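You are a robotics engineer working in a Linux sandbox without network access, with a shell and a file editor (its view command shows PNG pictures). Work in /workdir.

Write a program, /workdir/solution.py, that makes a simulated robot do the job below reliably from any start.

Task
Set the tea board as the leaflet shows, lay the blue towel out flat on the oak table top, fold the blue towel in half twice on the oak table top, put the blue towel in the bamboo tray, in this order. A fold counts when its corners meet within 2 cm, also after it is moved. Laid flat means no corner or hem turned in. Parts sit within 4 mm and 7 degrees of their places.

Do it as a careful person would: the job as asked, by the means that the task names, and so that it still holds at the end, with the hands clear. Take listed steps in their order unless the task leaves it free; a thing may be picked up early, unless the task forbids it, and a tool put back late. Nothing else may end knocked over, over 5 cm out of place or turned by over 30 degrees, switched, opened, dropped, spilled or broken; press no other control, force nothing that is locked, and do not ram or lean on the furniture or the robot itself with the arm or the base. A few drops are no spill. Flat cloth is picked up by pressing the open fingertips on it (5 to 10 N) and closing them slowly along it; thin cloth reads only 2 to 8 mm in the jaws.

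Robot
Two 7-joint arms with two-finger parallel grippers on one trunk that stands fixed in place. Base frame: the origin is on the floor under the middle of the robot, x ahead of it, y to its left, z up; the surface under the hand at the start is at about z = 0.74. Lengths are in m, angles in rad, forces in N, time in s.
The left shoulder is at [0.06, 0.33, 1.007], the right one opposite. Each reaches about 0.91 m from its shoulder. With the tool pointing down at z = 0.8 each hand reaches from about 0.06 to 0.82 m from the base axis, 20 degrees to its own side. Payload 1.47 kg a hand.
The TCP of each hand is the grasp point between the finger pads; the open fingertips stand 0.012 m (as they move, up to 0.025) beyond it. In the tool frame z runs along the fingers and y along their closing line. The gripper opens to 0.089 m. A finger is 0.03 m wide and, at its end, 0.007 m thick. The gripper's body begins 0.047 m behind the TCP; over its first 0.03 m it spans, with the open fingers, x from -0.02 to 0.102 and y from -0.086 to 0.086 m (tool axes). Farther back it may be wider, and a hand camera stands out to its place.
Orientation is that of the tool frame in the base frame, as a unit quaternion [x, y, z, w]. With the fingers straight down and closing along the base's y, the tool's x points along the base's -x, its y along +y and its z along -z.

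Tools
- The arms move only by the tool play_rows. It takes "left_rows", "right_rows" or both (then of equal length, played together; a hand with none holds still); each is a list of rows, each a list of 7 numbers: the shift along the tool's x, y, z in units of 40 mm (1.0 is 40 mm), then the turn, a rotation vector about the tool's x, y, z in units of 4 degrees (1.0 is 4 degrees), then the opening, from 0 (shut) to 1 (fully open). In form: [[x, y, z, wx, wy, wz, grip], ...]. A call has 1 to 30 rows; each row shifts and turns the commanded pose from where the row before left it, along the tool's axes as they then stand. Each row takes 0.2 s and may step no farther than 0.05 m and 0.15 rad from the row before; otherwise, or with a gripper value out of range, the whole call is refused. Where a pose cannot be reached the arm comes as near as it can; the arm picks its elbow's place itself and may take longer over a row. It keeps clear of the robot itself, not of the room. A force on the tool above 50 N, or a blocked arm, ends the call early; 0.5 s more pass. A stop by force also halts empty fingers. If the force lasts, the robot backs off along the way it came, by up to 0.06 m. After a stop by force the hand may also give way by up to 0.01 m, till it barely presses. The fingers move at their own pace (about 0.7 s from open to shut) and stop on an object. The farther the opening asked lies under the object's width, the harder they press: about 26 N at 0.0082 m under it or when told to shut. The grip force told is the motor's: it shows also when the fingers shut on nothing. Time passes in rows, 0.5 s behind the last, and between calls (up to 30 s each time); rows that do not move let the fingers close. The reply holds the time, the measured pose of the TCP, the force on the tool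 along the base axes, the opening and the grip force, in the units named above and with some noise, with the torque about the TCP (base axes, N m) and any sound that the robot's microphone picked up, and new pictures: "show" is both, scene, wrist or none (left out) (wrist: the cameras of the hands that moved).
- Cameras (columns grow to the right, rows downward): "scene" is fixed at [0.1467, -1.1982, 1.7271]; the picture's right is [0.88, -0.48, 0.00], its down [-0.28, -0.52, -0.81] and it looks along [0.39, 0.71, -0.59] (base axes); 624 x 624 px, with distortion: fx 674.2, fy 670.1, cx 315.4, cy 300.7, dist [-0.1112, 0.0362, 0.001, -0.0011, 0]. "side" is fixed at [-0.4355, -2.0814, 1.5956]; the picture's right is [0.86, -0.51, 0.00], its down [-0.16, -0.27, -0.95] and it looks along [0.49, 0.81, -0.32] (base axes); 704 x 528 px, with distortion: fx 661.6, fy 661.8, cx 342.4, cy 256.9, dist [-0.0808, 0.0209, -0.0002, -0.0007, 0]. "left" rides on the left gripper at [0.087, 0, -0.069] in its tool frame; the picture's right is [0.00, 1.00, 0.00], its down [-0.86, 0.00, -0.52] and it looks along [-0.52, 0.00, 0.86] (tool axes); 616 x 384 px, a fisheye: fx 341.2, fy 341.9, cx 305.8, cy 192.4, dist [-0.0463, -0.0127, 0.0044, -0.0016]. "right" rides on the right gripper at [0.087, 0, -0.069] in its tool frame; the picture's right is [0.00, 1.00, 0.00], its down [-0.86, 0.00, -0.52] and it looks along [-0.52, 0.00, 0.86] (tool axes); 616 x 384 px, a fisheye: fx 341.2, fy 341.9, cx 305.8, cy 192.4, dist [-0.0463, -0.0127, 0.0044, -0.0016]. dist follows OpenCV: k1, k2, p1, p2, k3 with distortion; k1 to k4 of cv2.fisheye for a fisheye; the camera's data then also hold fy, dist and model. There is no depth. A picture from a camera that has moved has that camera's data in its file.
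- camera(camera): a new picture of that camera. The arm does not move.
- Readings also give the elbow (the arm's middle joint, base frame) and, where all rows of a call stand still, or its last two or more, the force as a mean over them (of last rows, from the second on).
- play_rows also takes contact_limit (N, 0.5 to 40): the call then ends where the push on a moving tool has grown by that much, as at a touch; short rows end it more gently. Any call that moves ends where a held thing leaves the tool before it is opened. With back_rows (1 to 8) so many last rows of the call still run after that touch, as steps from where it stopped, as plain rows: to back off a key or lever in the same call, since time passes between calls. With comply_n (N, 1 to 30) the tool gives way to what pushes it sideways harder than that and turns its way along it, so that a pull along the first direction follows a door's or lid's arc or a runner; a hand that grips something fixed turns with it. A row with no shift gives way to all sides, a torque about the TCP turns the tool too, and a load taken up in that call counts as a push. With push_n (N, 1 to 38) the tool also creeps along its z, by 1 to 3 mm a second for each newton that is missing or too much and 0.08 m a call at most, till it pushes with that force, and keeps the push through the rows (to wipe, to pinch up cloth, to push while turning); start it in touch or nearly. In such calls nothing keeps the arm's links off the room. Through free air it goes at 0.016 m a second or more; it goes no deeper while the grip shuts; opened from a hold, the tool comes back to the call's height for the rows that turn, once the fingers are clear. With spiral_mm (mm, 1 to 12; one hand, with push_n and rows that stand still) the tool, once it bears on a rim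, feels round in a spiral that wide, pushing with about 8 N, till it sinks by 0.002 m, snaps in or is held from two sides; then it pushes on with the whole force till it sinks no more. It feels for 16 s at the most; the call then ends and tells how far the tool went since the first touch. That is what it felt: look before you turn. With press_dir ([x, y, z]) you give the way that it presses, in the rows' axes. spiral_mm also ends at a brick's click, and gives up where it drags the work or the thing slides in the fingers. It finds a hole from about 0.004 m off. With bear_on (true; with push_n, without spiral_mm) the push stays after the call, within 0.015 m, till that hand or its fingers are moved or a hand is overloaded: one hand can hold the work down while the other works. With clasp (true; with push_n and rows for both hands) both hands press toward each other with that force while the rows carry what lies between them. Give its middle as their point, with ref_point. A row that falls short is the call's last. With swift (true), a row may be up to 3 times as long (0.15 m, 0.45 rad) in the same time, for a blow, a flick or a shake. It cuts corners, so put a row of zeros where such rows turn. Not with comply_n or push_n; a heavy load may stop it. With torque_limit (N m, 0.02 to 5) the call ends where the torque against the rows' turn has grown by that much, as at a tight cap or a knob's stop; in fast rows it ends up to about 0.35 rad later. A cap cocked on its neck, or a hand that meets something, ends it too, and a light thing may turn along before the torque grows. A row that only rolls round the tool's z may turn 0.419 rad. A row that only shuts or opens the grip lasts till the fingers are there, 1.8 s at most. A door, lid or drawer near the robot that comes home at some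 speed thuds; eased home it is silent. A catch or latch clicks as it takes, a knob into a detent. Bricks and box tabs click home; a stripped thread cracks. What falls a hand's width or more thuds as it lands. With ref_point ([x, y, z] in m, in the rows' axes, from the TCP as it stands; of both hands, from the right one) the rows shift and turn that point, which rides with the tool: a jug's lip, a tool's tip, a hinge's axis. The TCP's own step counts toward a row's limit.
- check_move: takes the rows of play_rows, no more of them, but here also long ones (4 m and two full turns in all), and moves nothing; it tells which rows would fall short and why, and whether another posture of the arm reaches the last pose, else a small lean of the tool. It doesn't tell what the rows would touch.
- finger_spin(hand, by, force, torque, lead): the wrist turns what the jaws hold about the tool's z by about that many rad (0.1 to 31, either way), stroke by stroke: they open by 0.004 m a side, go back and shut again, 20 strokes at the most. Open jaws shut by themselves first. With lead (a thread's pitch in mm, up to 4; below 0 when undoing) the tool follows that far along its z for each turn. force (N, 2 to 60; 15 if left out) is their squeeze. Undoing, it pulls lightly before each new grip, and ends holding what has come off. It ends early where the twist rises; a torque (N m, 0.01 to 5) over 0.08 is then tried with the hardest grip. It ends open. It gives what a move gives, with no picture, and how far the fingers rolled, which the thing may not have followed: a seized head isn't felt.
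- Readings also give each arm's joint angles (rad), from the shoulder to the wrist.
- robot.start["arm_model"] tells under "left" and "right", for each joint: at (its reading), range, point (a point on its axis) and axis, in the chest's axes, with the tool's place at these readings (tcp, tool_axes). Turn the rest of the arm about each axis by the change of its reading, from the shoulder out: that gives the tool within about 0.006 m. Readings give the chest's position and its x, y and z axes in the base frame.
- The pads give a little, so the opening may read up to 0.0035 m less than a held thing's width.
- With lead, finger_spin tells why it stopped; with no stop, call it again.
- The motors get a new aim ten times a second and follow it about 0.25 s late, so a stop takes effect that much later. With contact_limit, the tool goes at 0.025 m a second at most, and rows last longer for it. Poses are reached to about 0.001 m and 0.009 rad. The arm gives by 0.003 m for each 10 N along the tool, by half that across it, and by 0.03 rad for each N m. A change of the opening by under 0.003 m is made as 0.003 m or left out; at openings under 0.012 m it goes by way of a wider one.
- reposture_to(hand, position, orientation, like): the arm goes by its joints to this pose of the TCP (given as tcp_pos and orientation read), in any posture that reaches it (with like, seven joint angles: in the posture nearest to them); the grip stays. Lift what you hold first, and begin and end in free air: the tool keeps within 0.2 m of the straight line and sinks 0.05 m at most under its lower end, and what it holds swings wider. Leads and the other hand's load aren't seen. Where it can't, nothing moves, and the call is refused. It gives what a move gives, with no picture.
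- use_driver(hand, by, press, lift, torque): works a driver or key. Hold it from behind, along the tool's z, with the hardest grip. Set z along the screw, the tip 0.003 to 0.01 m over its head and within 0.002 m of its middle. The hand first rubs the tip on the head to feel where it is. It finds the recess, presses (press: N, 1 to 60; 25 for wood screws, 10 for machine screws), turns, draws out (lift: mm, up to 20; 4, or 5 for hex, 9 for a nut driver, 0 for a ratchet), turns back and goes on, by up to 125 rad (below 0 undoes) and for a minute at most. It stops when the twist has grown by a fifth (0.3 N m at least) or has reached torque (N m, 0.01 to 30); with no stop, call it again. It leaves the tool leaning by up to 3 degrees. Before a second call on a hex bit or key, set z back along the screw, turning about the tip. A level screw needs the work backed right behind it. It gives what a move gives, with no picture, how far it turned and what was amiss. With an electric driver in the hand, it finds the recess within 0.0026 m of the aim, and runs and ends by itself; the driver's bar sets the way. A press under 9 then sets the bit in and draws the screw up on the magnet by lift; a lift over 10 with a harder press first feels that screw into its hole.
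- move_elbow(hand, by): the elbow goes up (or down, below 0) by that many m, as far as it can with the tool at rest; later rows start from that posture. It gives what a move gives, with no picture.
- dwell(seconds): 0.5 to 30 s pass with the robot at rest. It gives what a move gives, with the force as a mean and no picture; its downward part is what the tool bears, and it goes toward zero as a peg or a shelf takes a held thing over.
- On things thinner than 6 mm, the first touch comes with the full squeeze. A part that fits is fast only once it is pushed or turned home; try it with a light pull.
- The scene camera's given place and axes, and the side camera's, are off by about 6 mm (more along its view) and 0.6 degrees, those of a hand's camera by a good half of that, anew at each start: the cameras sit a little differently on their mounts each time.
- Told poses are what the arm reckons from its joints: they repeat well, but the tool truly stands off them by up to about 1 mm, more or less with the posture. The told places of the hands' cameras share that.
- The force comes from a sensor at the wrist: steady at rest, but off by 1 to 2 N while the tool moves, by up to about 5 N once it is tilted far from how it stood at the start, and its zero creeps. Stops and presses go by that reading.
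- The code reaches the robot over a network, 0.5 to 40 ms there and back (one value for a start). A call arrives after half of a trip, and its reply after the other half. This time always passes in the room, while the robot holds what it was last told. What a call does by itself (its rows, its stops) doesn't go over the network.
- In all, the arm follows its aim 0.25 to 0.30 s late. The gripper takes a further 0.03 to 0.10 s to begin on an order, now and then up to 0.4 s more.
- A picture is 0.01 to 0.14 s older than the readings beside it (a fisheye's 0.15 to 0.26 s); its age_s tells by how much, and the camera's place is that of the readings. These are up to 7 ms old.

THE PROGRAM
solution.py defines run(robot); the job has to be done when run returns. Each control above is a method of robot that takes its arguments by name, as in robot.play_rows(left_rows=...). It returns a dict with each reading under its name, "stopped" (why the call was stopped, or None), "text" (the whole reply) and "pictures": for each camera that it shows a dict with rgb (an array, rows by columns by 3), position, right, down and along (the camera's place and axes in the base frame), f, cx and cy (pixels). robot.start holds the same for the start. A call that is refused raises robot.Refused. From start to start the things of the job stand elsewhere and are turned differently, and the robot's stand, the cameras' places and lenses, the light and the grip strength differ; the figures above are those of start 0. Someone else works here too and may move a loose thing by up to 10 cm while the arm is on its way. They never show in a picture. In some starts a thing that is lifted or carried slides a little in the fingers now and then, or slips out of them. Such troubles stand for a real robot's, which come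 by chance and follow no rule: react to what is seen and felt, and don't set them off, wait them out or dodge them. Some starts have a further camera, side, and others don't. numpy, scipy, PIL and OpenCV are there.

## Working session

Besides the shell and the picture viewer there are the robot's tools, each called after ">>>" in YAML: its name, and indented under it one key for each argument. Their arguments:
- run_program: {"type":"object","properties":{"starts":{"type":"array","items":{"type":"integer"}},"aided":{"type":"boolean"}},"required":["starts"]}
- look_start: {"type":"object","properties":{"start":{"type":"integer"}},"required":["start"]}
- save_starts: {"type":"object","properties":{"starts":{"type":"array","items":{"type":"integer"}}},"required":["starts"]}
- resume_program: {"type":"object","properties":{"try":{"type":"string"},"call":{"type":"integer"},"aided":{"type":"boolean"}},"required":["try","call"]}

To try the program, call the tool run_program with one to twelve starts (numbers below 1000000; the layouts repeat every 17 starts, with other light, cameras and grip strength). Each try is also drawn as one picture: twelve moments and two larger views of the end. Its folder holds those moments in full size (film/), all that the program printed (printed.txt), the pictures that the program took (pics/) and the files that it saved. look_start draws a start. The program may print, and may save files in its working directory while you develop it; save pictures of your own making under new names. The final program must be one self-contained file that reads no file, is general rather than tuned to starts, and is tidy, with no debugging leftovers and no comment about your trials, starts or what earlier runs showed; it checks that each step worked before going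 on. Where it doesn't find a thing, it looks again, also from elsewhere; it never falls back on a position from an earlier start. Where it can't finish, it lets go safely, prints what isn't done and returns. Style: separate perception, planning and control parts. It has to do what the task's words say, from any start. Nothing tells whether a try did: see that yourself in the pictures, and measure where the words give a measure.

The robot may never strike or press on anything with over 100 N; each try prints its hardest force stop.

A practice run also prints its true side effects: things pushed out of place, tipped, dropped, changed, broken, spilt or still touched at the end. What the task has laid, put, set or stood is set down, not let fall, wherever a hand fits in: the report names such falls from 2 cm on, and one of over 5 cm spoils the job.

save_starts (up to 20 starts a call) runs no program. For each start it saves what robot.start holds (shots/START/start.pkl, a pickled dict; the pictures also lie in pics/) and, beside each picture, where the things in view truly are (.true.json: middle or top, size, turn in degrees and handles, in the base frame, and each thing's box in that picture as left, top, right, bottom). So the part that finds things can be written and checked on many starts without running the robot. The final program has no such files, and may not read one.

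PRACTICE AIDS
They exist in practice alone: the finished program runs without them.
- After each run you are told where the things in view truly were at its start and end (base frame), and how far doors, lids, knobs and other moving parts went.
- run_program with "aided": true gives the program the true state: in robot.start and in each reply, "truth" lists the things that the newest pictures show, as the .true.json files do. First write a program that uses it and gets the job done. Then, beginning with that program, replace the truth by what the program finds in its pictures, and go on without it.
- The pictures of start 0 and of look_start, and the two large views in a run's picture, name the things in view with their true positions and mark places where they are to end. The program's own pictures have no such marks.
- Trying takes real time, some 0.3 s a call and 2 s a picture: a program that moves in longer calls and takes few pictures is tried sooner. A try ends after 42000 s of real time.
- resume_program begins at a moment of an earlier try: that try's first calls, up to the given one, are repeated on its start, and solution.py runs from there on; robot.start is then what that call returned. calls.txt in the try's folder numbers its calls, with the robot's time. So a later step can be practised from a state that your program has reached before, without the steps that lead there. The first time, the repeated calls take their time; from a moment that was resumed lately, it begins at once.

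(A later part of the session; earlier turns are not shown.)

```bash
cd /workdir; cat dev/exp19.py dev/wrap.py dev/held.py dev/lays.py; diff old/parts_028/75_cloth_hands.py parts/75_cloth_hands.py; diff old/parts_028/44_cloth_plan.py parts/44_cloth_plan.py
```

```text
def run(robot):
    spy = Spy(robot); st = Station(spy); spy.station = st
    tea = TeaSet(st); mock = 'mock' in os.getcwd()
    try:
        if mock: MOCK_TEA(tea)
        else: tea.run()
        print('RESULT', tea_errors(spy.truth), 'real', time.time() - T0)
        spy.cloth = True
        towel = Towel(st, tea); watch(towel, spy); H = towel.hands
        k = START // 17; S = {'skip': 0 if mock else 3, 'n': 0, 'held': None}
        INSETS[:] = [[(0.022, 1.0), (0.036, 0.7), (0.052, 0.4)], [(0.045, 1.0), (0.034, 0.7), (0.022, 0.4)]][k % 2]
        print('VARIANT', INSETS[0][0])
        look, smooth, flat, lay_anew, draw_flat = towel.look, towel.smooth, Cloth.is_flat, towel.lay_anew, H.draw_flat
        def limited(*a):
            if time.time() - T0 > 4500: raise Unfinished('time')
            return look(*a)
        towel.look = limited
        towel.smooth = lambda *a: S['skip'] <= 0 and smooth(*a)
        towel_flat = lambda c, *a: flat(c, *a) and (S['skip'] <= 0 or not a)
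        Cloth.is_flat = towel_flat
        def drawn(lay):
            r = draw_flat(lay); S['held'] = lay; print('    draw_flat', r, 'call', spy.n, towel_text(spy)); return r
        H.draw_flat = drawn
        def anew(*a):
            S['n'] += 1; S['held'] = None; SPREAD_LEAN[0] = [0.0, 0.45][(S['n'] + k // 2) % 2]
            print('LAY', S['n'], 'lean', SPREAD_LEAN[0]); towel.stage = 's' if towel.cloth.area > 0.6 * SIDE ** 2 else ''
            r = lay_anew(*a); towel.stage = ''
            if r and towel.cloth.frame and towel.cloth.area > 0.9 * SIDE ** 2:
                S['skip'] -= 1; F = towel.cloth.frame
                if S['held'] and S['skip'] >= 0:
                    e = F.facing(S['held'].way)
                    for j in (e, (e + 1) % 4): close_up(towel, F.corners[j] + 0.03 * unit(F.corners.mean(0) - F.corners[j]), 'scorner', tilt=-0.35, out=angle_of(F.corners[j] - F.corners[(2 * e + 1 - j) % 4]))
            return r
        towel.lay_anew = anew
        def after(name, tag):
            f = getattr(H, name)
            def g(*a, **kw):
                r = f(*a, **kw)
                if towel.stage: [snap(st, h, towel.stage + tag) for h in H.hands]
                return r
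            setattr(H, name, g)
        towel.stage = ''
        after('pinch', 'pinched'); after('shift_grip', 'shifted'); after('lay_down', 'laid')
        towel.look()
        for rnd in range(1 if mock else 4):
            towel.spread(); print('SPREAD call', spy.n, towel_text(spy))
            towel.stage = '1'; ok = towel.fold_once(); towel.stage = ''
            print('FOLD1', ok, worst(spy, True), 'call', spy.n, 'misfit %.1f' % (1000 * towel.cloth.misfit(SIDE, SIDE / 2)), towel_text(spy))
            if ok:
                towel.stage = '2'; ok = towel.fold_again(); towel.stage = ''
                print('FOLD2', ok, worst(spy), 'call', spy.n, 'misfit %.1f' % (1000 * towel.cloth.misfit(SIDE / 2, SIDE / 2)), towel_text(spy))
            if ok:
                ok = towel.stow()
                print('STOWED', ok, worst(spy), 'call', spy.n, 'misfit %.1f' % (1000 * towel.cloth.misfit(SIDE / 2, SIDE / 2)), towel_text(spy))
            if time.time() - T0 > 3300 or mock: break
            towel.loosen()
    except Exception as e:
        print(traceback.format_exc() if not isinstance(e, Unfinished) else ''); print('FAILED', repr(e))
    print('real', time.time() - T0)

import os, time, json, pickle, glob as _glob, traceback, builtins
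T0 = time.time()
START = int(os.getcwd().split('start')[-1].split('_')[0]) if 'start' in os.getcwd() else -1
np.set_printoptions(suppress=True, precision=4, linewidth=200)
def print(*a):
    with open('log.txt', 'a') as f: builtins.print(*a, file=f)
class Spy:
    def __init__(s, robot):
        s.r = robot; s.start = robot.start; s.Refused = robot.Refused; s.n = 0; s.last = robot.start; s.truth = robot.start.get('truth'); s.station = None; s.cloth = False
    def __getattr__(s, name):
        def call(**kw):
            s.n += 1
            r = getattr(s.r, name)(**kw)
            if r.get('truth'): s.truth = r['truth']
            who = [f.name for f in traceback.extract_stack()[:-1] if f.name not in ('call', 'play', 'move', 'go', '<module>', 'run', '<listcomp>')][-3:]
            if name == 'camera' and kw['camera'] in ('scene', 'side'):
                pass
            elif name == 'camera':
                f = sorted(_glob.glob('pics/*.png'))[-1]
                h = kw['camera']
                json.dump({'opening': s.last.get(h + '_opening'), 'tcp': s.last.get(h + '_tcp_pos'), 'quat': s.last.get(h + '_orientation'), 'truth': r.get('truth'), 'who': who, 'call': s.n,
                           'mount': list(s.station.mounts[h]) if s.station and h in s.station.mounts else None, 'z': s.station.z if s.station else 0.74}, open(f[:-4] + '.meta', 'w'))
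                with open('trace.txt', 'a') as o: o.write('%d camera %s %s\n' % (s.n, f, '/'.join(who)))
            elif 'time' in r:
                s.last = r
                line = '%d t=%.1f real=%.0f %s %s' % (s.n, r['time'], time.time() - T0, '/'.join(who), (r['stopped'] or '')[:110])
                for h in ('left', 'right'):
                    if h + '_rows' in kw or kw.get('hand') == h:
                        line += ' | %s %s F%s op%.4f M%s ff%.0f q %s' % (h[0], r[h + '_tcp_pos'], r[h + '_force'], r[h + '_opening'], r[h + '_moment'], r[h + '_finger_force'], ' '.join('%.1f' % q for q in r[h + '_joint angles']))
                extra = [l for l in r['text'].split('\n') if not l.startswith(('left_', 'right_', 'chest', 'time', 'left joints', 'right joints', 'stopped'))]
                if extra and name != 'move_elbow': line += ' !! ' + ' '.join(extra)[:200]
                t = s.towel()
                if t and s.cloth: line += '\n        towel %s open %.2f top %.3f' % (t['own_corners'], t['lies_open'], t['top_z'])
                with open('trace.txt', 'a') as o: o.write(line + '\n')
            return r
        return call
    def towel(s):
        for t in s.truth or []:
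            if 'towel' in t['name']: return t
def tea_errors(truth):
    get = lambda n: [t for t in truth if t['name'] == n]
    if not get('tea board'): return 'no board'
    b = get('tea board')[0]; B = Board(at(b['centre'][:2], 0.74), math.radians(b['yaw'])); out = []
    for n in ('clay teapot', 'tea infuser', 'teapot lid'):
        for t in get(n): out.append('%s %.1f z%.3f t%s' % (n[-3:], 1000 * norm(np.array(t['centre'][:2]) - B.point(POT_SEAT)[:2]), t['foot_top_z'][0], t['tilt']) + (' yaw%d' % np.degrees(wrap(math.radians(t['yaw'] - b['yaw']))) if 'clay' in n else ''))
    for t in get('tea cup'): out.append('cup %.1f z%.3f t%s' % (1000 * min(norm(np.array(t['centre'][:2]) - B.point(s)[:2]) for s in CUP_SEATS), t['foot_top_z'][0], t['tilt']))
    return ' | '.join(out)
def save_state(towel, spy):
    st, tea = towel.station, towel.tea
    os.makedirs('state', exist_ok=True)
    pickle.dump({'mounts': st.mounts, 'top': st.table.top, 'seen': st.table.seen, 'oak': st.table.oak, 'other': st.table.other, 'spine': towel.spine, 'yaw': dict(st.arms.yaw), 'grip': dict(st.arms.grip), 'board': (tea.board.middle, tea.board.yaw),
                 'placed': [(t.kind.name, t.foot, t.spout) for t in tea.placed], 'tray': towel.tray and (towel.tray.middle, towel.tray.yaw), 'place': towel.place,
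                 'last': {k: v for k, v in spy.last.items() if k not in ('pictures', 'truth')}}, open('state/%d.pkl' % spy.n, 'wb'))
def load_state(path, spy):
    d = pickle.load(open(path, 'rb')); spy.start = spy.last = {**d['last'], **{k: v for k, v in spy.start.items() if k != 'stopped'}}
    st = Station(spy); spy.station = st; tea = TeaSet(st)
    st.mounts = d['mounts']; st.table.top, st.table.seen = d['top'], d['seen']; st.arms.yaw, st.arms.grip = d['yaw'], d['grip']
    tea.board = Board(*d['board']); tea.placed = [Thing({k.name: k for k in (POT, INFUSER, LID, CUP)}[n], f, 1.0, s) for n, f, s in d['placed']]
    towel = Towel(st, tea); towel.tray = d['tray'] and Tray(*d['tray']); towel.place = d['place']
    st.table.oak, st.table.other = d.get('oak', d['top'] * 1.0), d.get('other', (d['seen'] & ~d['top']) * 1.0); towel.spine = d.get('spine', 0.0)
    return st, tea, towel
def towel_text(spy):
    t = spy.towel()
    if not t: return 'no truth'
    C = np.array(t['own_corners']); d = lambda i, j: 1000 * norm(C[i] - C[j])
    return 'open %.2f top %.3f  d01 %.0f d12 %.0f d23 %.0f d30 %.0f d02 %.0f d13 %.0f %s' % (t['lies_open'], t['top_z'], d(0, 1), d(1, 2), d(2, 3), d(3, 0), d(0, 2), d(1, 3), C.round(3).tolist())
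def snap(st, hand, tag):
    st.view(hand); print('   SNAP', tag, sorted(_glob.glob('pics/*.png'))[-1], st.arms.opening(hand), towel_text(st.robot))
def watch(towel, spy):
    look, take, H = towel.look, towel.take, towel.hands
    def looked(*a):
        look(*a); c = towel.cloth; save_state(towel, spy); F = c.frame
        print('LOOK call %d t %.0f real %.0f area %.2f whole %d open %d flat %d %s |' % (spy.n, spy.last['time'], time.time() - T0, c.area / SIDE ** 2, c.whole, c.is_open(), c.is_flat(),
              'sides %s gaps %s rag %.0f' % (np.round(F.sides * 1000).astype(int), np.round(F.gaps * 1000).astype(int), F.ragged * 1000) if F else ''), towel_text(spy))
    def taken(grasp):
        text = {h: (k.point.round(3).tolist(), round(math.degrees(k.way)), round(float(grasp.yaws[h]), 2)) for h, k in grasp.holds.items()}
        ok = take(grasp)
        print('  TAKE', ok, 'turn %.2f merit %.3f' % (grasp.turn, grasp.merit), text)
        return ok
    def logged(obj, name, text):
        f = getattr(obj, name)
        def g(*a, **kw):
            r = f(*a, **kw); print('   ', name, r, text(*a)); return r
        setattr(obj, name, g)
    towel.look, towel.take = looked, taken
    ops = lambda *a: '%s call %d' % ({h: towel.arms.opening(h) for h in H.hands}, spy.n)
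    logged(H, 'smooth', lambda g: '%s %s' % ({h: (k.point.round(3).tolist(), round(math.degrees(k.way))) for h, k in g.holds.items()}, towel_text(spy)))
    logged(H, 'hang', lambda lay, *a: 'lay %s way %d merit %.3f %s' % (lay.middle.round(3), math.degrees(lay.way), lay.merit, towel_text(spy)))
    logged(H, 'lay_down', lambda *a: towel_text(spy))
    logged(H, 'draw', lambda *a: towel_text(spy))
    for name in ('pinch', 'shift_grip', 'scoop'): logged(H, name, ops)
    logged(towel, 'still_there', lambda *a: '')
def worst(spy, pairs=False):
    t = spy.towel()
    if not t: return -1
    C = np.array(t['own_corners']); D = 1000 * np.linalg.norm(C[:, None] - C, axis=-1)
    return round(min(max(D[0, 1], D[2, 3]), max(D[1, 2], D[0, 3])) if pairs else D.max(), 1)
def close_up(towel, point, tag, distance=0.14, tilt=-0.35, out=None):
    """dev: the right (or left) camera looks at a point from the side that out names"""
    st = towel.station; best = None
    for hand in SHOULDER:
        for turn in (0, 0.4, -0.4, 0.8, -0.8):
            for k in (-1, 0, 1):
                yaw = wrap(out + math.pi + turn) + 2 * math.pi * k
                pose = looking_at(at(point, towel.z + 0.005), distance, yaw, tilt)
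                if allowed_yaw(hand, pose.p, yaw) == yaw and 0.3 < arm_stretch(hand, pose) < 0.62 and hand_room(pose, MAX_OPENING, towel.around.clutter) > 0.008:
                    cost = abs(turn) + 0.3 * (hand == 'left') + 0.02 * abs(yaw - st.arms.pose(hand).yaw)
                    if best is None or cost < best[0]: best = (cost, hand, pose)
    if best is None: return print('   no close-up', tag)
    _, hand, pose = best
    st.travel({hand: pose, OTHER[hand]: st.home(OTHER[hand], 0.22)}, {hand: MAX_OPENING}, rest=2, ceiling=0.15); snap(st, hand, tag)
"""held.py RUN : for lays that start from an open towel, how far the held and the trailing corners end from their places"""
exec(open('/workdir/dev/lib.py').read())
import re
rows = []
for run in sorted(glob.glob('/workdir/runs/%s_start*' % sys.argv[1])):
    name = run.split('/')[-1]; text = open(run + '/log.txt').read(); parts = text.split('\nLAY ')
    C = lambda l: np.array(eval(l[l.rindex('[['):]))
    prev = None
    for part in parts:
        L = part.split('\n'); looks = [l for l in L if l.startswith('LOOK') and 'd01' in l]
        take = [l for l in L if 'TAKE True' in l]; hang = [l for l in L if ' hang True' in l]; df = [l for l in L if 'draw_flat True' in l or 'put_down' in l]
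        if prev is not None and take and hang and looks and take[0].count("': (") == 2 and float(looks[0].split('| open ')[1].split()[0]) > 0.8:
            P = [np.array(eval(p)) for p in re.findall(r"\((\[.*?\]), -?\d+", take[0])]; a, b = C(prev), C(looks[0])
            held = [int(np.linalg.norm(a[:, :2] - p, axis=1).argmin()) for p in P]
            way = heading(math.radians(float(hang[0].split('way ')[1].split()[0]))); rest = [i for i in range(4) if i not in held]
            if len(rest) == 2:
                back = (b[rest, :2] @ way).min()
                ops = re.findall(r"0\.\d+", [l for l in L if ' pinch ' in l][0])
                ln = [1000 * min(norm(b[h] - b[r]) for r in rest if (h - r) % 2) if any((h - r) % 2 for r in rest) else 0 for h in held]
                rows.append((L[0].split(' ', 1)[1], name[4:], L[0].split()[0], 'before %.2f' % float(prev.split('| open ')[1].split()[0]), 'after', looks[0].split('| open ')[1][:14], 'held', held, 'ops', ops, 'len', np.round(ln).astype(int).tolist(), 'z', np.round(b[held, 2] * 1000 - 740).astype(int).tolist(), 'hem %d %d' % (1000 * norm(b[held[0]] - b[held[1]]), 1000 * norm(b[rest[0]] - b[rest[1]]))))
        if looks: prev = looks[-1]
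for r in sorted(rows): print(*r)
"""lays.py RUN start:lay ... : snaps of one lay per row (pinched r/l, laid r/l, corner x2)"""
import sys, os, cv2, numpy as np
sys.path.insert(0, '/workdir/dev'); from mont import mont
ims = []; n = int(os.environ.get('COLS', 6))
for a in sys.argv[2:]:
    s, k = a.split(':'); r = f'/workdir/runs/{sys.argv[1]}_start{s}'
    part = open(r + '/log.txt').read().split('LAY %s ' % k)[1].split('\nLAY ')[0]
    F = [l.split()[1:4] for l in part.split('\n') if l.startswith('   SNAP s')][:n]
    for t, f, op in F:
        im = cv2.imread(r + '/' + f); im = im[90:384, 130:486] if 'corner' not in t else im[40:334, 130:486]
        im = (255 * (im / 255.) ** 0.7).astype(np.uint8)
        cv2.putText(im, '%s %s %s %s' % (a, t, f[-6:-4], op), (3, 13), 0, .45, (0, 255, 255), 1); ims.append(im)
    ims += [np.zeros((294, 356, 3), np.uint8)] * (n - len(F))
mont(ims, '/tmp/a.png', n, 320, 264)
4a5,7
> PUSH = [5]
> 
> 
40c43
<             self.arms.move({hand: [pose] for hand, pose in poses.items()}, speed=0.15, rest=1)
---
>             self.arms.move({hand: [within_reach(hand, pose)] for hand, pose in poses.items()}, speed=0.15, rest=1)
54,56c57,58
<         hold = max(grasp.holds.values(), key=lambda hold: hold.opening)
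<         self.arms.move({hand: [self.arms.pose(hand)] for hand in self.hands}, rest=3, push_n=7)
<         self.arms.jaws(dict.fromkeys(self.hands, 0.0), rows=round(hold.opening / 0.0068), before=2, after=1, push_n=7)
< truncated lines 220-222 >
...0), rows=round(opening / 0.0068), before=6, after=1, push_n=7)
59,61c61,62
<     def shift_grip(self, grasp, height):
<         """Lets go of a pinched ridge, which stays standing, and takes it at another place, with
<         the fingertips at some height over the table."""
---
>     def shift_grip(self, grasp):
>         """Lets go of a pinched ridge, which stays standing, and takes it at another place, just over the table."""
64c65
<         self.arms.jaws({hand: 0.025}, rows=2, shift=0.004 * UP)
---
>         self.arms.jaws({hand: 0.025}, rows=2, shifts={hand: 0.004 * UP})
66,67d66
<         if not height:
<             return self.arms.go(hand, pose.shifted(0.045 * UP), opening=hold.opening, speed=0.1, rest=1) and self.pinch(grasp)
69c68
<                 and self.arms.go(hand, pose.shifted(height * UP), speed=0.05)
---
>                 and self.arms.go(hand, pose.shifted(0.006 * UP), speed=0.05)
78c77
<                 and self.arms.jaws({hand: 0.0}, rows=7, after=2, shift=wall.scoop_pose(way[-1], yaw, 0.004).p - poses[-1].p)
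---
>                 and self.arms.jaws({hand: 0.0}, rows=7, after=2, shifts={hand: wall.scoop_pose(way[-1], yaw, 0.004).p - poses[-1].p})
84c83
<         if self.touch_down({hand: middle_hold(hold.point, hold.inward, 0.0).pose(grasp.yaws[hand], self.z)}):
---
>         if self.touch_down({hand: replace(hold, opening=0.0).pose(grasp.yaws[hand], self.z)}):
86,87c85
<         self.arms.go(hand, self.arms.pose(hand).shifted(0.06 * UP), speed=0.1)
<         self.hands = []
---
>         self.lift_off()
116a115,130
> 
>     def draw_flat(self, lay):
>         """Presses the held ridge on the table and opens the jaws, which draws it flat. The hands
>         go on meanwhile, so that the fingers behind don't push the cloth back."""
>         ahead = at(heading(lay.way), 0.0)
>         if not self.carry([at(self.middle(), self.z + 0.006) + 0.008 * ahead], speed=0.03):
>             return False
>         lines = {hand: self.arms.pose(hand).axes[:, 1] for hand in self.hands}
>         self.arms.jaws(dict.fromkeys(self.hands, 0.045), rows=7, before=5, after=1, push_n=PUSH[0],
>                        shifts={hand: (lay.onward - 0.008) * (line @ ahead) * line for hand, line in lines.items()})
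>         self.lift_off()
>         return True
> 
>     def lift_off(self):
>         self.arms.move({hand: [self.arms.pose(hand).shifted(0.06 * UP)] for hand in self.hands}, speed=0.1)
>         self.hands = []
5c5
< EASY_STRETCH, FULL_STRETCH = 0.6, 0.635
---
> NEAREST = 0.22              # that a hand on the table should come to its shoulder
10,11c10
<     """Where the fingertips land: one lies depth inward from point, the other an opening behind it.
<     With a tilt the hand leans, so that a fingertip beside the cloth bears too."""
---
>     """Where the open fingertips land: to either side of a point, along a way."""
13,14c12
<     inward: float
<     depth: float
---
>     way: float
16d13
<     tilt: float = 0.0
19,25c16
<         middle = self.point + heading(self.inward) * (self.depth - self.opening / 2)
<         pose = Pose(at(middle, z), yaw, heading(self.inward) * self.tilt)
<         return pose.shifted(-finger_reach(self.opening) * pose.axes[:, 2])
< 
< 
< def edge_hold(point, inward, depth, tilt=0.03):
<     return Hold(point, inward, depth, depth + 0.012, tilt)
---
>         return Pose(at(self.point, z + finger_reach(self.opening)), yaw)
28,29c19,21
< def middle_hold(point, way, opening):
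<     return Hold(point, way, opening / 2, opening)
---
> def hem_hold(point, inward, opening):
>     """A hold just inside the outline. It raises a ridge, and leaves a flap for the outer finger to draw it flat by."""
>     return Hold(point + (0.011 + opening / 2) * heading(inward), inward, opening)
37,38d28
<     middle: np.ndarray
<     way: float
40,42c30,34
<     lean: float = 0.0
<     merit: float = 0.0
<     held: float = 0.028     # of the length, in the jaws
---
>     held: float             # of the length, in and beyond the jaws
>     lean: float
>     onward: float = 0.0     # how far the hands go on along the table afterward
>     middle: np.ndarray = field(default_factory=lambda: np.zeros(2))
>     way: float = 0.0
43a36
>     merit: float = 0.0
67,70c60,63
<     def places(self, hands, stop, z):
<         """Where each hand's fingertips are at a stop of the track."""
<         half = at(self.across() * (SIDE / 2 - 0.03), 0.0) * (len(hands) == 2)
<         return {hand: self.track()[stop] + z * UP + (half if hand == "left" else -half) for hand in hands}
---
>     def ends(self, hand, hands, z):
>         """Where one of the hands has its fingertips at first, and at the very last."""
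>         aside = self.across() * math.copysign(SIDE / 2 - 0.03, SHOULDER[hand][1]) * (len(hands) == 2)
>         return self.track()[[0, -1]] + at([aside, aside + self.onward * heading(self.way)], z)
83c76,77
<     """The bare table that the towel may lie on, and the things that the hands must keep clear of."""
---
>     """The bare table that the towel may lie on, the things that the hands must keep clear of,
>     and the places that a hand has failed to get to."""
85,86c79,80
<     def __init__(self, table, board, tray, clutter, z):
<         self.z = z
---
>     def __init__(self, table, board, tray, clutter, z, barred):
>         self.z, self.barred = z, barred
100a95,97
>     def is_barred(self, hand, point):
>         return any(hand == other and norm(point - place) < 0.02 for other, place in self.barred)
> 
130,133c127,130
< def plan_lay(around, hands, length, width, ways, lean=0.0):
<     """The best place to lay a cloth that hangs from the hands, dragging it along one of the ways.
<     With no width, it hangs from a tip. It stays over the table all the while, in case it slips."""
<     half, along = length / 2, np.linspace(0, 1, 7)[:, None]
---
> def plan_lay(around, hands, lay, width, ways):
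>     """The lay at its best place and along the best of the ways; or None. With no width, the cloth
>     hangs from a tip. It stays over the table all the while, in case it slips."""
>     half, along = lay.length / 2, np.linspace(0, 1, 7)[:, None]
146,147c143,147
<         for stop, limit, swing in ((0, 0.66 - 0.5 * (length - SIDE), 0.0), (-1, 0.67, 0.2 * lean)):
<             for hand, place in Lay(np.zeros(2), way, length).places(hands, stop, 0.0).items():
---
>         for hand in SHOULDER:
>             merit -= 0.5 * (np.linalg.norm(middles - SHOULDER[hand][:2], axis=1) - 0.62).clip(0)
>         for hand in hands:
>             ends = replace(lay, way=way).ends(hand, hands, 0.0)
>             for place, limit, swing in zip(ends, (0.66 - 0.5 * (lay.length - SIDE), 0.67), (0.0, 0.2 * lay.lean)):
149c149
<                 merit -= np.maximum(reach - limit, 0.22 + swing - reach).clip(0) + 0.02 * reach / len(hands)
---
>                 merit -= np.maximum(reach - limit, NEAREST + swing - reach).clip(0) + 0.02 * reach / len(hands)
152,154c152,154
<     def hands_fit(lay):
<         return all(max(hand_room(fingertips_at(hand, place, lay.way + side, lay.leans()[-1]), 0.035, around.clutter)
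<                        for side in (-math.pi / 2, math.pi / 2)) > 0.009 for hand, place in lay.places(hands, -1, around.z).items())
---
>     def hands_fit(placed):
>         return all(max(hand_room(fingertips_at(hand, placed.ends(hand, hands, around.z)[1], placed.way + side, placed.leans()[-1]),
>                                  0.04, around.clutter) for side in (-math.pi / 2, math.pi / 2)) > 0.009 for hand in hands)
158c158
<     return next(filter(hands_fit, (Lay(middles[j], ways[i], length, lean, table[i, j]) for i, j in ranked)), None)
---
>     return next(filter(hands_fit, (replace(lay, middle=middles[j], way=ways[i], merit=table[i, j]) for i, j in ranked)), None)
166c166
<         for yaw in wrap(hold.inward + math.pi / 2, math.pi) + math.pi * np.arange(-3, 4):
---
>         for yaw in wrap(hold.way + math.pi / 2, math.pi) + math.pi * np.arange(-3, 4):
169,170c169,170
<                 last = fingertips_at(hand, lay.places(holds, -1, around.z)[hand], yaw + turn, lay.leans()[-1])
<             if all(allowed_yaw(hand, pose.p, pose.yaw) == pose.yaw for pose in (first, last)):
---
>                 last = fingertips_at(hand, lay.ends(hand, holds, around.z)[1], yaw + turn, lay.leans()[-1])
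>             if wrist_allows(hand, first) and wrist_allows(hand, last) and not around.is_barred(hand, hold.point):
172c172,173
<                            3 * hand_room(last, 0.035, around.clutter) - 0.009, FULL_STRETCH - arm_stretch(hand, first))
---
>                            3 * hand_room(last, 0.04, around.clutter) - 0.009,
>                            FULL_STRETCH - arm_stretch(hand, first), norm(hold.point - SHOULDER[hand][:2]) - NEAREST + 0.02)
191,193c192,197
< def hold_at(cloth, index, depth):
<     index %= len(cloth.outline)
<     return edge_hold(cloth.outline[index], angle_of(cloth.inward[index]), depth)
---
> SPREAD_LEAN = [0.0]
> INSETS = [(0.022, 1.0), (0.036, 0.7), (0.052, 0.4)]
> 
> 
> def spread_lay(length):
>     return Lay(length, 0.044, SPREAD_LEAN[0], onward=0.038)
196c200,201
< INSETS = [(0.052, 1.0), (0.036, 0.7), (0.02, 0.4)]
---
> def hold_at(cloth, index, opening):
>     return hem_hold(cloth.outline[index], angle_of(cloth.inward[index]), opening)
199,201c204,205
< def corner_holds(cloth, corner, side, depth):
<     """Holds on one side of a corner (0 is the counterclockwise one), each with its worth.
<     A pinch close to the corner leaves it curled."""
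---
> def corner_holds(cloth, corner, side, opening):
>     """Holds on one side of a corner (0 is the counterclockwise one), each with its worth."""
207c211
<             yield edge_hold(cloth.outline[index], inward, depth), worth
---
>             yield hem_hold(cloth.outline[index], inward, opening), worth
210c214
< def hold_pairs(cloth, depth):
---
> def hold_pairs(cloth, opening):
222c226
<             for (first, x), (second, y) in itertools.product(corner_holds(cloth, a, 0, depth), corner_holds(cloth, b, 1, depth)):
---
>             for (first, x), (second, y) in itertools.product(corner_holds(cloth, a, 0, opening), corner_holds(cloth, b, 1, opening)):
232,233c236,237
<                 for first, x in corner_holds(cloth, corner, side, depth):
<                     yield worth * x, first, hold_at(cloth, index, depth), False
---
>                 for first, x in corner_holds(cloth, corner, side, opening):
>                     yield worth * x, first, hold_at(cloth, index, opening), False
236c240
< def plan_two_hand_spread(cloth, around, yaws_now, depth):
---
> def plan_two_hand_spread(cloth, around, yaws_now, opening):
239c243
<     for worth, a, b, whole_hem in sorted(hold_pairs(cloth, depth), key=lambda pair: -pair[0])[:150]:
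---
>     for worth, a, b, whole_hem in sorted(hold_pairs(cloth, opening), key=lambda pair: -pair[0])[:150]:
246c250
<                 lays[way, whole_hem] = plan_lay(around, list(SHOULDER), SIDE if whole_hem else SIDE + 0.04, SIDE,
---
>                 lays[way, whole_hem] = plan_lay(around, list(SHOULDER), spread_lay(SIDE if whole_hem else SIDE + 0.04), SIDE,
272c276
<     return plan_lay(around, [hand], 1.3 * SIDE, 0.0, np.radians(np.arange(0, 360, 15)))
---
>     return plan_lay(around, [hand], spread_lay(1.3 * SIDE), 0.0, np.radians(np.arange(0, 360, 15)))
286c290
< def plan_one_hand_spread(cloth, around, yaws_now, depth):
---
> def plan_one_hand_spread(cloth, around, yaws_now, opening):
289,290c293,294
<              for corner in cloth.corners for side in (0, 1) for hold, worth in corner_holds(cloth, corner, side, depth)]
<     holds += [(0.1 * cloth.level[index], hold_at(cloth, index, depth)) for index in range(0, len(cloth.outline), 12)]
---
>              for corner in cloth.corners for side in (0, 1) for hold, worth in corner_holds(cloth, corner, side, opening)]
>     holds += [(0.1 * cloth.level[index], hold_at(cloth, index, opening)) for index in range(0, len(cloth.outline), 12)]
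296c300
<     holds = [(corner.chance, middle_hold(corner.point + 0.042 * unit(corner.sides.sum(0)), angle_of(side), opening))
---
>     holds = [(corner.chance, Hold(corner.point + 0.042 * unit(corner.sides.sum(0)), angle_of(side), opening))
298c302
<     holds += [(0.0, middle_hold(cloth.middle + 0.01 * way, angle_of(way), opening)) for way in spokes(6)]
---
>     holds += [(0.0, Hold(cloth.middle + 0.01 * way, angle_of(way), opening)) for way in spokes(6)]
302,309d305
< def crease_stroke(frame, place, way):
<     """A stroke across the crease that a pinch has left; near a hem it ends on that hem."""
<     a, b = np.roll(frame.corners, -frame.facing(way + math.pi), 0)[:2]
<     inward = left_of(unit(b - a))
<     depth = (place - a) @ inward
<     return middle_hold(place + (0.036 - depth) * (depth < 0.06) * inward, angle_of(inward), 0.066)
< 
< 
313c309
<     return [middle_hold(corner + 0.048 * inward, angle_of(inward), 0.08)
---
>     return [Hold(corner + 0.048 * inward, angle_of(inward), 0.08)
329c325
< def plan_first_fold(cloth, around, yaws_now, opening):
---
> def plan_first_fold(cloth, around, yaws_now):
331c327
<     lay = plan_lay(around, list(SHOULDER), SIDE / 2, SIDE, np.radians(np.arange(-20, 21, 5)), FOLD_LEAN)
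---
>     lay = plan_lay(around, list(SHOULDER), Lay(SIDE / 2, 0.028, FOLD_LEAN), SIDE, np.radians(np.arange(-20, 21, 5)))
335c331
<         right, left = sorted((middle_hold(cloth.halfway(a, b), angle_of(b - a), opening) for a, b in lines),
---
>         right, left = sorted((Hold(cloth.halfway(a, b), angle_of(b - a), 0.044) for a, b in lines),
362c358,359
<         return Lay(self.foot - (self.SHORT + SIDE / 4) * heading(self.way), self.way, SIDE / 2, FOLD_LEAN, 0.0, self.HELD, slant)
---
>         middle = self.foot - (self.SHORT + SIDE / 4) * heading(self.way)
>         return Lay(SIDE / 2, self.HELD, FOLD_LEAN, middle=middle, way=self.way, slant=slant)
399c396
< def plan_second_fold(cloth, spine, around, yaws_now, tray, holds, slant):
---
> def plan_second_fold(cloth, spine, around, yaws_now, tray):
405,406c402,403
<     lines = [frame.between(edge, 1 - inset / frame.sides[edge]) for inset, _ in holds]
<     ridge, hold = (middle_hold(cloth.halfway(a, b), angle_of(b - a), opening) for (a, b), (_, opening) in zip(lines, holds))
---
>     lines = [frame.between(edge, 1 - inset / frame.sides[edge]) for inset in (0.018, 0.075)]
>     ridge, hold = (Hold(cloth.halfway(a, b), angle_of(b - a), opening) for (a, b), opening in zip(lines, (0.072, 0.05)))
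410c407
<         grasp = merit > -0.15 and plan_turn(hand, hold, hold.inward + side, wall.lay(), around, yaws_now)
---
>         grasp = merit > -0.15 and plan_turn(hand, hold, hold.way + side, wall.lay(), around, yaws_now)
413c410
<             lay = wall.lay(slant * turned(unit(hold.point - ridge.point), grasp.turn))
---
>             lay = wall.lay(0.2 * turned(unit(hold.point - ridge.point), grasp.turn))
```

```bash
cd /workdir; ls -la rep | head -40; wc -l rep/*.py; python3 dev/held.py 029 | cut -c1-200
```

```text
total 12
drwxr-xr-x  2 agent agent 4096 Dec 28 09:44 .
drwxr-xr-x 10 agent agent 4096 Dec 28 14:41 ..
-rw-r--r--  1 agent agent 2966 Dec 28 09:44 rep.py
29 rep/rep.py
lean 0.0 start620 10 before 0.88 after 0.89 top 0.756 held [0, 1] ops ['0.0023', '0.0023'] len [254, 219] z [1, 5] hem 279 292
lean 0.0 start620 6 before 0.69 after 0.97 top 0.750 held [0, 1] ops ['0.0031', '0.0023'] len [282, 264] z [1, 1] hem 265 285
lean 0.0 start620 8 before 0.90 after 0.93 top 0.755 held [0, 1] ops ['0.0023', '0.0023'] len [282, 228] z [2, 1] hem 264 277
lean 0.0 start640 6 before 0.92 after 0.93 top 0.759 held [0, 1] ops ['0.0023', '0.002'] len [281, 217] z [6, 1] hem 282 287
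lean 0.0 start646 3 before 0.47 after 0.92 top 0.763 held [0, 3] ops ['0.0016', '0.0075'] len [269, 297] z [1, 1] hem 227 294
lean 0.0 start646 5 before 0.90 after 0.98 top 0.749 held [0, 3] ops ['0.0023', '0.0023'] len [287, 296] z [1, 1] hem 292 298
lean 0.0 start682 10 before 0.90 after 0.93 top 0.764 held [0, 1] ops ['0.0024', '0.0024'] len [255, 293] z [1, 7] hem 281 283
lean 0.0 start682 6 before 0.60 after 0.90 top 0.760 held [2, 1] ops ['0.0024', '0.0071'] len [245, 293] z [1, 6] hem 276 286
lean 0.0 start700 4 before 0.90 after 0.94 top 0.760 held [3, 0] ops ['0.0023', '0.0023'] len [284, 292] z [1, 8] hem 278 288
lean 0.0 start700 6 before 0.90 after 0.98 top 0.752 held [3, 0] ops ['0.0023', '0.0029'] len [284, 290] z [1, 11] hem 283 290
lean 0.0 start718 11 before 0.87 after 0.91 top 0.760 held [0, 3] ops ['0.006', '0.0024'] len [224, 288] z [8, 8] hem 288 263
lean 0.0 start736 5 before 0.56 after 0.82 top 0.766 held [2, 1] ops ['0.0023', '0.0023'] len [253, 204] z [1, 22] hem 257 250
lean 0.0 start757 10 before 0.93 after 0.92 top 0.759 held [2, 1] ops ['0.0023', '0.0049'] len [296, 238] z [1, 5] hem 290 290
lean 0.0 start757 4 before 0.92 after 0.90 top 0.763 held [2, 1] ops ['0.0049', '0.0049'] len [293, 220] z [1, 12] hem 285 287
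lean 0.0 start757 6 before 0.93 after 0.93 top 0.757 held [2, 1] ops ['0.0064', '0.0043'] len [295, 235] z [1, 5] hem 291 293
lean 0.0 start757 8 before 0.94 after 0.97 top 0.762 held [2, 1] ops ['0.0023', '0.0023'] len [296, 249] z [1, 1] hem 285 294
lean 0.0 start778 10 before 0.83 after 0.88 top 0.762 held [3, 0] ops ['0.0024', '0.0024'] len [226, 239] z [19, 1] hem 274 280
lean 0.0 start778 8 before 0.83 after 0.90 top 0.765 held [2, 1] ops ['0.0075', '0.0021'] len [211, 279] z [1, 4] hem 271 281
lean 0.0 start797 3 before 0.57 after 0.91 top 0.767 held [0, 1] ops ['0.0023', '0.0023'] len [275, 239] z [1, 1] hem 289 268
lean 0.0 start797 5 before 0.86 after 0.85 top 0.761 held [3, 2] ops ['0.0023', '0.0023'] len [232, 202] z [4, 1] hem 262 291
lean 0.0 start815 11 before 0.90 after 0.97 top 0.755 held [3, 2] ops ['0.0023', '0.0023'] len [253, 276] z [11, 1] hem 267 272
lean 0.0 start815 3 before 0.83 after 0.98 top 0.753 held [3, 2] ops ['0.0029', '0.0023'] len [262, 293] z [3, 1] hem 277 292
lean 0.0 start815 5 before 0.96 after 0.92 top 0.766 held [0, 1] ops ['0.0023', '0.0029'] len [279, 296] z [4, 1] hem 269 278
lean 0.0 start815 7 before 0.92 after 0.94 top 0.761 held [0, 1] ops ['0.0023', '0.0023'] len [280, 294] z [4, 1] hem 277 275
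lean 0.0 start815 9 before 0.91 after 1.00 top 0.753 held [3, 2] ops ['0.0023', '0.0023'] len [260, 293] z [5, 1] hem 274 291
lean 0.45 start620 7 before 0.97 after 0.90 top 0.756 held [3, 2] ops ['0.0023', '0.0023'] len [278, 210] z [8, 1] hem 276 268
lean 0.45 start620 9 before 0.89 after 0.88 top 0.755 held [0, 1] ops ['0.0023', '0.0023'] len [256, 216] z [1, 8] hem 280 277
lean 0.45 start640 5 before 0.53 after 0.92 top 0.759 held [3, 2] ops ['0.0023', '0.0023'] len [281, 210] z [15, 1] hem 285 287
lean 0.45 start640 7 before 0.93 after 0.92 top 0.757 held [3, 2] ops ['0.0023', '0.0023'] len [265, 287] z [5, 1] hem 268 291
lean 0.45 start646 4 before 0.92 after 0.90 top 0.748 held [1, 2] ops ['0.0023', '0.0023'] len [238, 239] z [1, 1] hem 298 295
lean 0.45 start682 11 before 0.93 after 0.91 top 0.750 held [3, 2] ops ['0.0024', '0.0024'] len [254, 239] z [1, 1] hem 282 292
lean 0.45 start682 13 before 0.88 after 0.92 top 0.753 held [0, 1] ops ['0.006', '0.0024'] len [229, 254] z [1, 1] hem 282 283
lean 0.45 start682 7 before 0.90 after 0.94 top 0.761 held [3, 0] ops ['0.0024', '0.0024'] len [289, 288] z [4, 1] hem 277 291
lean 0.45 start682 9 before 0.57 after 0.90 top 0.748 held [3, 2] ops ['0.0024', '0.0024'] len [253, 238] z [1, 1] hem 281 292
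lean 0.45 start700 3 before 0.62 after 0.90 top 0.765 held [2, 1] ops ['0.0023', '0.0029'] len [265, 293] z [1, 3] hem 259 263
lean 0.45 start700 5 before 0.94 after 0.90 top 0.765 held [2, 1] ops ['0.0023', '0.0023'] len [273, 286] z [1, 1] hem 251 290
lean 0.45 start718 10 before 0.57 after 0.87 top 0.770 held [1, 2] ops ['0.006', '0.0024'] len [233, 252] z [2, 1] hem 239 287
lean 0.45 start718 12 before 0.91 after 0.87 top 0.757 held [2, 3] ops ['0.0024', '0.0024'] len [237, 253] z [1, 1] hem 281 271
lean 0.45 start757 11 before 0.92 after 0.91 top 0.759 held [3, 0] ops ['0.0023', '0.0023'] len [224, 295] z [2, 4] hem 287 290
lean 0.45 start757 3 before 0.60 after 0.92 top 0.760 held [2, 1] ops ['0.0064', '0.0023'] len [289, 233] z [1, 1] hem 293 260
lean 0.45 start757 5 before 0.90 after 0.93 top 0.759 held [3, 0] ops ['0.0023', '0.0023'] len [236, 289] z [2, 2] hem 293 289
lean 0.45 start757 7 before 0.93 after 0.94 top 0.759 held [3, 0] ops ['0.0023', '0.0023'] len [236, 296] z [2, 1] hem 294 292
lean 0.45 start757 9 before 0.97 after 0.93 top 0.758 held [3, 0] ops ['0.0023', '0.0023'] len [237, 292] z [4, 2] hem 287 293
lean 0.45 start778 5 before 0.68 after 0.83 top 0.766 held [2, 1] ops ['0.0024', '0.006'] len [184, 287] z [1, 6] hem 282 268
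lean 0.45 start778 7 before 0.72 after 0.83 top 0.761 held [3, 0] ops ['0.0024', '0.0024'] len [218, 234] z [19, 1] hem 276 282
lean 0.45 start778 9 before 0.90 after 0.83 top 0.764 held [2, 1] ops ['0.0081', '0.0024'] len [184, 289] z [2, 6] hem 265 279
lean 0.45 start797 4 before 0.91 after 0.86 top 0.764 held [0, 1] ops ['0.0023', '0.0023'] len [223, 212] z [1, 3] hem 291 270
lean 0.45 start797 6 before 0.85 after 0.83 top 0.764 held [0, 1] ops ['0.0023', '0.0068'] len [194, 213] z [3, 5] hem 293 268
lean 0.45 start815 10 before 1.00 after 0.90 top 0.761 held [0, 1] ops ['0.0023', '0.0023'] len [235, 243] z [1, 2] hem 246 275
lean 0.45 start815 2 before 0.37 after 0.83 top 0.762 held [0, 2] ops ['0.0032', '0.0023'] len [188, 280] z [1, 1] hem 359 342
lean 0.45 start815 4 before 0.98 after 0.96 top 0.760 held [0, 1] ops ['0.0023', '0.0023'] len [279, 295] z [5, 1] hem 285 278
lean 0.45 start815 6 before 0.92 after 0.92 top 0.760 held [3, 2] ops ['0.0023', '0.0029'] len [260, 240] z [5, 1] hem 275 292
lean 0.45 start815 8 before 0.94 after 0.91 top 0.758 held [0, 1] ops ['0.0023', '0.0023'] len [226, 294] z [1, 1] hem 279 277
```

```bash
cd /workdir; grep -v SNAP runs/029_start646/log.txt | sed -n '/FOLD2/,$p' | cut -c1-230 | head -60
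```

```text
FOLD2 False 38.3 call 274 misfit 27.9 open 0.25 top 0.790  d01 4 d12 35 d23 29 d30 9 d02 38 d13 6 [[0.425, 0.044, 0.742], [0.423, 0.047, 0.742], [0.397, 0.07, 0.744], [0.418, 0.05, 0.741]]
LAY 6 lean 0.45
    still_there True 
    pinch True {'right': 0.0073} call 279
  TAKE True turn 2.50 merit 0.030 {'right': ([0.538, 0.08], 90, -3.14)}
    hang True lay [ 0.48  -0.125] way 105 merit -0.022 open 0.12 top 1.121  d01 16 d12 93 d23 73 d30 34 d02 80 d13 40 [[0.585, -0.359, 1.042], [0.595, -0.359, 1.055], [0.588, -0.333, 0.966], [0.602, -0.379, 1.021]]
    lay_down True open 0.20 top 0.779  d01 35 d12 68 d23 52 d30 25 d02 42 d13 56 [[0.497, -0.032, 0.741], [0.509, 0.001, 0.741], [0.456, -0.041, 0.741], [0.506, -0.055, 0.741]]
    draw_flat True call 285 open 0.23 top 0.771  d01 43 d12 79 d23 60 d30 28 d02 45 d13 63 [[0.497, -0.03, 0.741], [0.519, 0.007, 0.741], [0.453, -0.037, 0.741], [0.51, -0.055, 0.741]]
LOOK call 287 t 561 real 3429 area 0.23 whole 1 open 0 flat 0 sides [157 174 136 113] gaps [ 7 18 20  1] rag 15 | open 0.23 top 0.771  d01 43 d12 79 d23 60 d30 28 d02 45 d13 63 [[0.497, -0.03, 0.741], [0.519, 0.007, 0.741], [0.453
LAY 7 lean 0.0
    still_there True 
    pinch True {'left': 0.0083} call 292
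  TAKE True turn -0.78 merit 0.029 {'left': ([0.485, -0.083], 154, 4.25)}
    hang True lay [ 0.51 -0.06] way 239 merit -0.025 open 0.13 top 1.125  d01 14 d12 62 d23 33 d30 20 d02 52 d13 31 [[0.679, 0.131, 1.056], [0.692, 0.135, 1.06], [0.636, 0.161, 1.056], [0.661, 0.139, 1.058]]
    lay_down True open 0.22 top 0.773  d01 25 d12 58 d23 21 d30 14 d02 35 d13 39 [[0.499, -0.184, 0.741], [0.523, -0.189, 0.741], [0.471, -0.163, 0.741], [0.486, -0.178, 0.741]]
    draw_flat True call 297 open 0.23 top 0.768  d01 27 d12 56 d23 22 d30 14 d02 35 d13 40 [[0.499, -0.192, 0.741], [0.526, -0.189, 0.741], [0.475, -0.167, 0.741], [0.486, -0.186, 0.741]]
LOOK call 299 t 596 real 3827 area 0.23 whole 1 open 0 flat 0 sides [133 145 150 136] gaps [ 6  8 21  4] rag 13 | open 0.23 top 0.768  d01 27 d12 56 d23 22 d30 14 d02 35 d13 40 [[0.499, -0.192, 0.741], [0.526, -0.189, 0.741], [0.4
LAY 8 lean 0.45
    still_there True 
    pinch True {'right': 0.0109} call 304
  TAKE True turn -0.76 merit 0.029 {'right': ([0.418, -0.117], 11, -1.38)}
    hang True lay [ 0.48  -0.125] way 105 merit -0.022 open 0.10 top 1.127  d01 14 d12 55 d23 22 d30 25 d02 46 d13 35 [[0.545, -0.451, 0.97], [0.547, -0.456, 0.983], [0.517, -0.417, 0.958], [0.527, -0.436, 0.962]]
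    lay_down True open 0.20 top 0.780  d01 16 d12 36 d23 12 d30 18 d02 27 d13 30 [[0.458, -0.123, 0.741], [0.465, -0.13, 0.754], [0.431, -0.122, 0.745], [0.441, -0.117, 0.741]]
    draw_flat True call 309 open 0.21 top 0.773  d01 15 d12 30 d23 15 d30 22 d02 23 d13 33 [[0.462, -0.115, 0.741], [0.469, -0.119, 0.754], [0.44, -0.12, 0.746], [0.442, -0.106, 0.741]]
LOOK call 311 t 625 real 4135 area 0.21 whole 1 open 0 flat 0 sides [133 166 113 131] gaps [ 9 20  6  1] rag 14 | open 0.21 top 0.773  d01 15 d12 30 d23 15 d30 22 d02 23 d13 33 [[0.462, -0.115, 0.741], [0.469, -0.119, 0.754], [0.4
LAY 9 lean 0.0
    still_there True 
    pinch True {'right': 0.0036} call 316
  TAKE True turn 0.82 merit 0.030 {'right': ([0.503, 0.001], 249, -3.51)}
    hang True lay [ 0.5   -0.105] way 75 merit -0.020 open 0.10 top 1.133  d01 53 d12 74 d23 28 d30 43 d02 66 d13 52 [[0.458, -0.345, 0.994], [0.45, -0.396, 1.007], [0.399, -0.36, 0.968], [0.426, -0.365, 0.973]]
    lay_down True open 0.21 top 0.783  d01 17 d12 95 d23 41 d30 41 d02 79 d13 56 [[0.578, -0.048, 0.741], [0.594, -0.046, 0.747], [0.5, -0.034, 0.741], [0.541, -0.03, 0.742]]
    draw_flat True call 321 open 0.23 top 0.769  d01 18 d12 96 d23 39 d30 42 d02 80 d13 57 [[0.584, -0.038, 0.741], [0.6, -0.032, 0.747], [0.504, -0.03, 0.742], [0.543, -0.031, 0.742]]
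LOOK call 323 t 652 real 4447 area 0.24 whole 1 open 0 flat 0 sides [153 161 138 127] gaps [ 8 19 11  3] rag 11 | open 0.23 top 0.769  d01 18 d12 96 d23 39 d30 42 d02 80 d13 57 [[0.584, -0.038, 0.741], [0.6, -0.032, 0.747], [0.504
LAY 10 lean 0.45
    still_there True 
    pinch True {'right': 0.0065} call 328
  TAKE True turn 0.65 merit 0.030 {'right': ([0.544, 0.056], -67, -2.73)}
    hang True lay [ 0.48  -0.125] way 105 merit -0.022 open 0.10 top 1.127  d01 47 d12 88 d23 35 d30 41 d02 70 d13 54 [[0.554, -0.359, 1.003], [0.577, -0.398, 1.017], [0.509, -0.393, 0.961], [0.533, -0.391, 0.987]]
    lay_down True open 0.22 top 0.784  d01 27 d12 96 d23 26 d30 55 d02 69 d13 81 [[0.487, -0.045, 0.741], [0.508, -0.028, 0.741], [0.437, -0.093, 0.741], [0.463, -0.095, 0.742]]
    draw_flat True call 333 open 0.24 top 0.771  d01 22 d12 105 d23 26 d30 66 d02 83 d13 87 [[0.496, -0.029, 0.741], [0.512, -0.014, 0.744], [0.436, -0.086, 0.741], [0.462, -0.085, 0.742]]

FAILED Unfinished('time')
real 4752.311536312103
```

```bash
cd /workdir; grep -n "False" runs/029_start736/log.txt | cut -c1-200; grep -n "!!" runs/029_start736/trace.txt | cut -c1-420 | tail -12
```

```text
44:    lay_down False open 0.43 top 0.818  d01 191 d12 196 d23 201 d30 235 d02 360 d13 58 [[0.316, 0.248, 0.796], [0.399, 0.083, 0.748], [0.346, -0.106, 0.741], [0.454, 0.064, 0.747]]
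59:    lay_down False open 0.48 top 0.798  d01 211 d12 264 d23 163 d30 248 d02 393 d13 107 [[0.3, 0.278, 0.769], [0.434, 0.115, 0.761], [0.305, -0.114, 0.741], [0.361, 0.039, 0.745]]
248:184 t=327.0 real=2061 look/view_of/travel  | l [0.3007, 0.2315, 0.8015] F[-0.1, -0.4, 0.2] op0.0297 M[0.06, -0.01, 0.01] ff0 q 0.6 -0.6 -0.5 3.2 -1.2 0.3 3.0 | r [0.239, -0.0195, 0.82] F[-0.6, -0.1, -0.6] op0.0888 M[-0.01, -0.11, 0.01] ff0 q -0.0 -0.4 1.3 2.8 -0.1 0.4 2.4 !! left hand out of reach, approached as far as the arm can: row 1 (row 1: the arm would meet the robot's body; short by 0.03 m and 0.0 rad)
254:187 t=330.1 real=2092 look/view_of/travel  | l [0.3008, 0.2313, 0.8014] F[0.0, -0.3, 0.1] op0.0297 M[0.05, 0.0, 0.01] ff0 q 0.6 -0.6 -0.5 3.2 -1.2 0.3 3.0 | r [0.2391, -0.019, 0.82] F[-0.5, 0.1, -0.2] op0.0888 M[-0.02, -0.08, -0.01] ff0 q -0.0 -0.4 1.3 2.7 -0.1 0.4 2.4 !! left hand out of reach, approached as far as the arm can: row 1 (row 1: the arm would meet the robot's body; short by 0.03 m and 0.0 rad)
260:190 t=333.0 real=2119 look/view_of/travel  | l [0.3008, 0.2314, 0.8014] F[-0.1, -0.4, 0.2] op0.0297 M[0.05, 0.0, 0.0] ff0 q 0.6 -0.6 -0.5 3.2 -1.2 0.3 3.0 | r [0.2396, -0.0192, 0.8197] F[-0.4, -0.1, -0.2] op0.0888 M[0.0, -0.07, 0.0] ff0 q -0.0 -0.4 1.3 2.7 -0.1 0.4 2.4 !! left hand out of reach, approached as far as the arm can: row 1 (row 1: the arm would meet the robot's body; short by 0.03 m and 0.0 rad)
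268:194 t=337.9 real=2162 view_of/travel/unwind  | l [0.3009, 0.2313, 0.8015] F[0.0, -0.2, 0.3] op0.0297 M[0.03, 0.02, 0.0] ff0 q 0.6 -0.6 -0.5 3.2 -1.2 0.3 3.0 !! left hand out of reach, approached as far as the arm can: row 1 (row 1: the arm would meet the robot's body; short by 0.035 m and 0.0 rad)
274:197 t=340.8 real=2187 view_of/travel/unwind  | l [0.3009, 0.2313, 0.8015] F[0.1, -0.1, 0.3] op0.0297 M[0.02, 0.04, -0.01] ff0 q 0.6 -0.6 -0.5 3.2 -1.2 0.3 3.0 !! left hand out of reach, approached as far as the arm can: row 1 (row 1: the arm would meet the robot's body; short by 0.035 m and 0.0 rad)
280:200 t=343.8 real=2210 view_of/travel/unwind  | l [0.3009, 0.2313, 0.8015] F[0.2, -0.2, 0.4] op0.0297 M[0.03, 0.06, 0.0] ff0 q 0.6 -0.6 -0.5 3.2 -1.2 0.3 3.0 !! left hand out of reach, approached as far as the arm can: row 1 (row 1: the arm would meet the robot's body; short by 0.035 m and 0.0 rad)
282:201 t=344.5 real=2216 view_of/travel/unwind  | l [0.3009, 0.2313, 0.8015] F[0.1, -0.2, 0.3] op0.0297 M[0.04, 0.03, 0.0] ff0 q 0.6 -0.6 -0.5 3.2 -1.2 0.3 3.0 !! left hand out of reach, approached as far as the arm can: row 1 (row 1: the arm would meet the robot's body; short by 0.041 m and 0.0 rad)
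288:204 t=347.4 real=2240 view_of/travel/unwind  | l [0.3009, 0.2313, 0.8015] F[0.1, -0.2, 0.3] op0.0297 M[0.03, 0.04, 0.0] ff0 q 0.6 -0.6 -0.5 3.2 -1.2 0.3 3.0 !! left hand out of reach, approached as far as the arm can: row 1 (row 1: the arm would meet the robot's body; short by 0.041 m and 0.0 rad)
294:207 t=350.4 real=2264 view_of/travel/unwind  | l [0.3009, 0.2313, 0.8015] F[0.1, -0.3, 0.2] op0.0297 M[0.04, 0.04, 0.0] ff0 q 0.6 -0.6 -0.5 3.2 -1.2 0.3 3.0 !! left hand out of reach, approached as far as the arm can: row 1 (row 1: the arm would meet the robot's body; short by 0.041 m and 0.0 rad)
346:237 t=418.0 real=2870 g/lay_down/carry  | l [0.2809, 0.2115, 0.7829] F[0.1, -0.7, 0.2] op0.0023 M[0.03, 0.06, 0.0] ff21 q 1.3 -0.8 -1.2 3.2 -1.8 0.8 3.1 | r [0.2561, 0.0004, 0.7758] F[0.3, 0.6, -0.4] op0.0023 M[0.02, -0.01, -0.01] ff28 q 0.5 0.1 0.7 2.6 -1.1 0.6 2.3 !! left hand out of reach, approached as far as the arm can: row 16 (row 16: joint 4, 7 at its end (1 is at the shoulder); short by 0.009 m and 0.017
416:279 t=488.7 real=3502 g/lay_down/carry  | l [0.2874, 0.213, 0.7868] F[0.2, -0.1, 0.1] op0.0039 M[-0.01, 0.07, -0.05] ff28 q 0.4 -0.4 -0.1 3.1 -1.5 0.1 3.1 | r [0.2564, -0.0007, 0.7763] F[0.0, 0.3, 0.2] op0.0023 M[-0.01, -0.02, -0.01] ff28 q 0.1 0.2 1.1 2.6 -1.2 0.7 2.3 !! left hand out of reach, approached as far as the arm can: row 16 (row 16: joint 4, 7 at its end (1 is at the shoulder); short by 0.016 m and 0.
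422:282 t=491.9 real=3544 g/lay_down/carry  | l [0.2823, 0.2136, 0.7859] F[0.1, -0.2, 0.0] op0.0039 M[0.02, 0.06, -0.04] ff27 q 0.2 -0.4 -0.0 3.1 -1.5 0.1 3.1 | r [0.256, -0.0004, 0.7768] F[0.1, 0.1, -0.2] op0.0023 M[0.02, -0.01, 0.0] ff28 q 0.1 0.2 1.1 2.6 -1.2 0.7 2.3 !! left hand out of reach, approached as far as the arm can: row 1 (row 1: joint 4, 7 at its end (1 is at the shoulder); short by 0.012 m and 0.035 r
```

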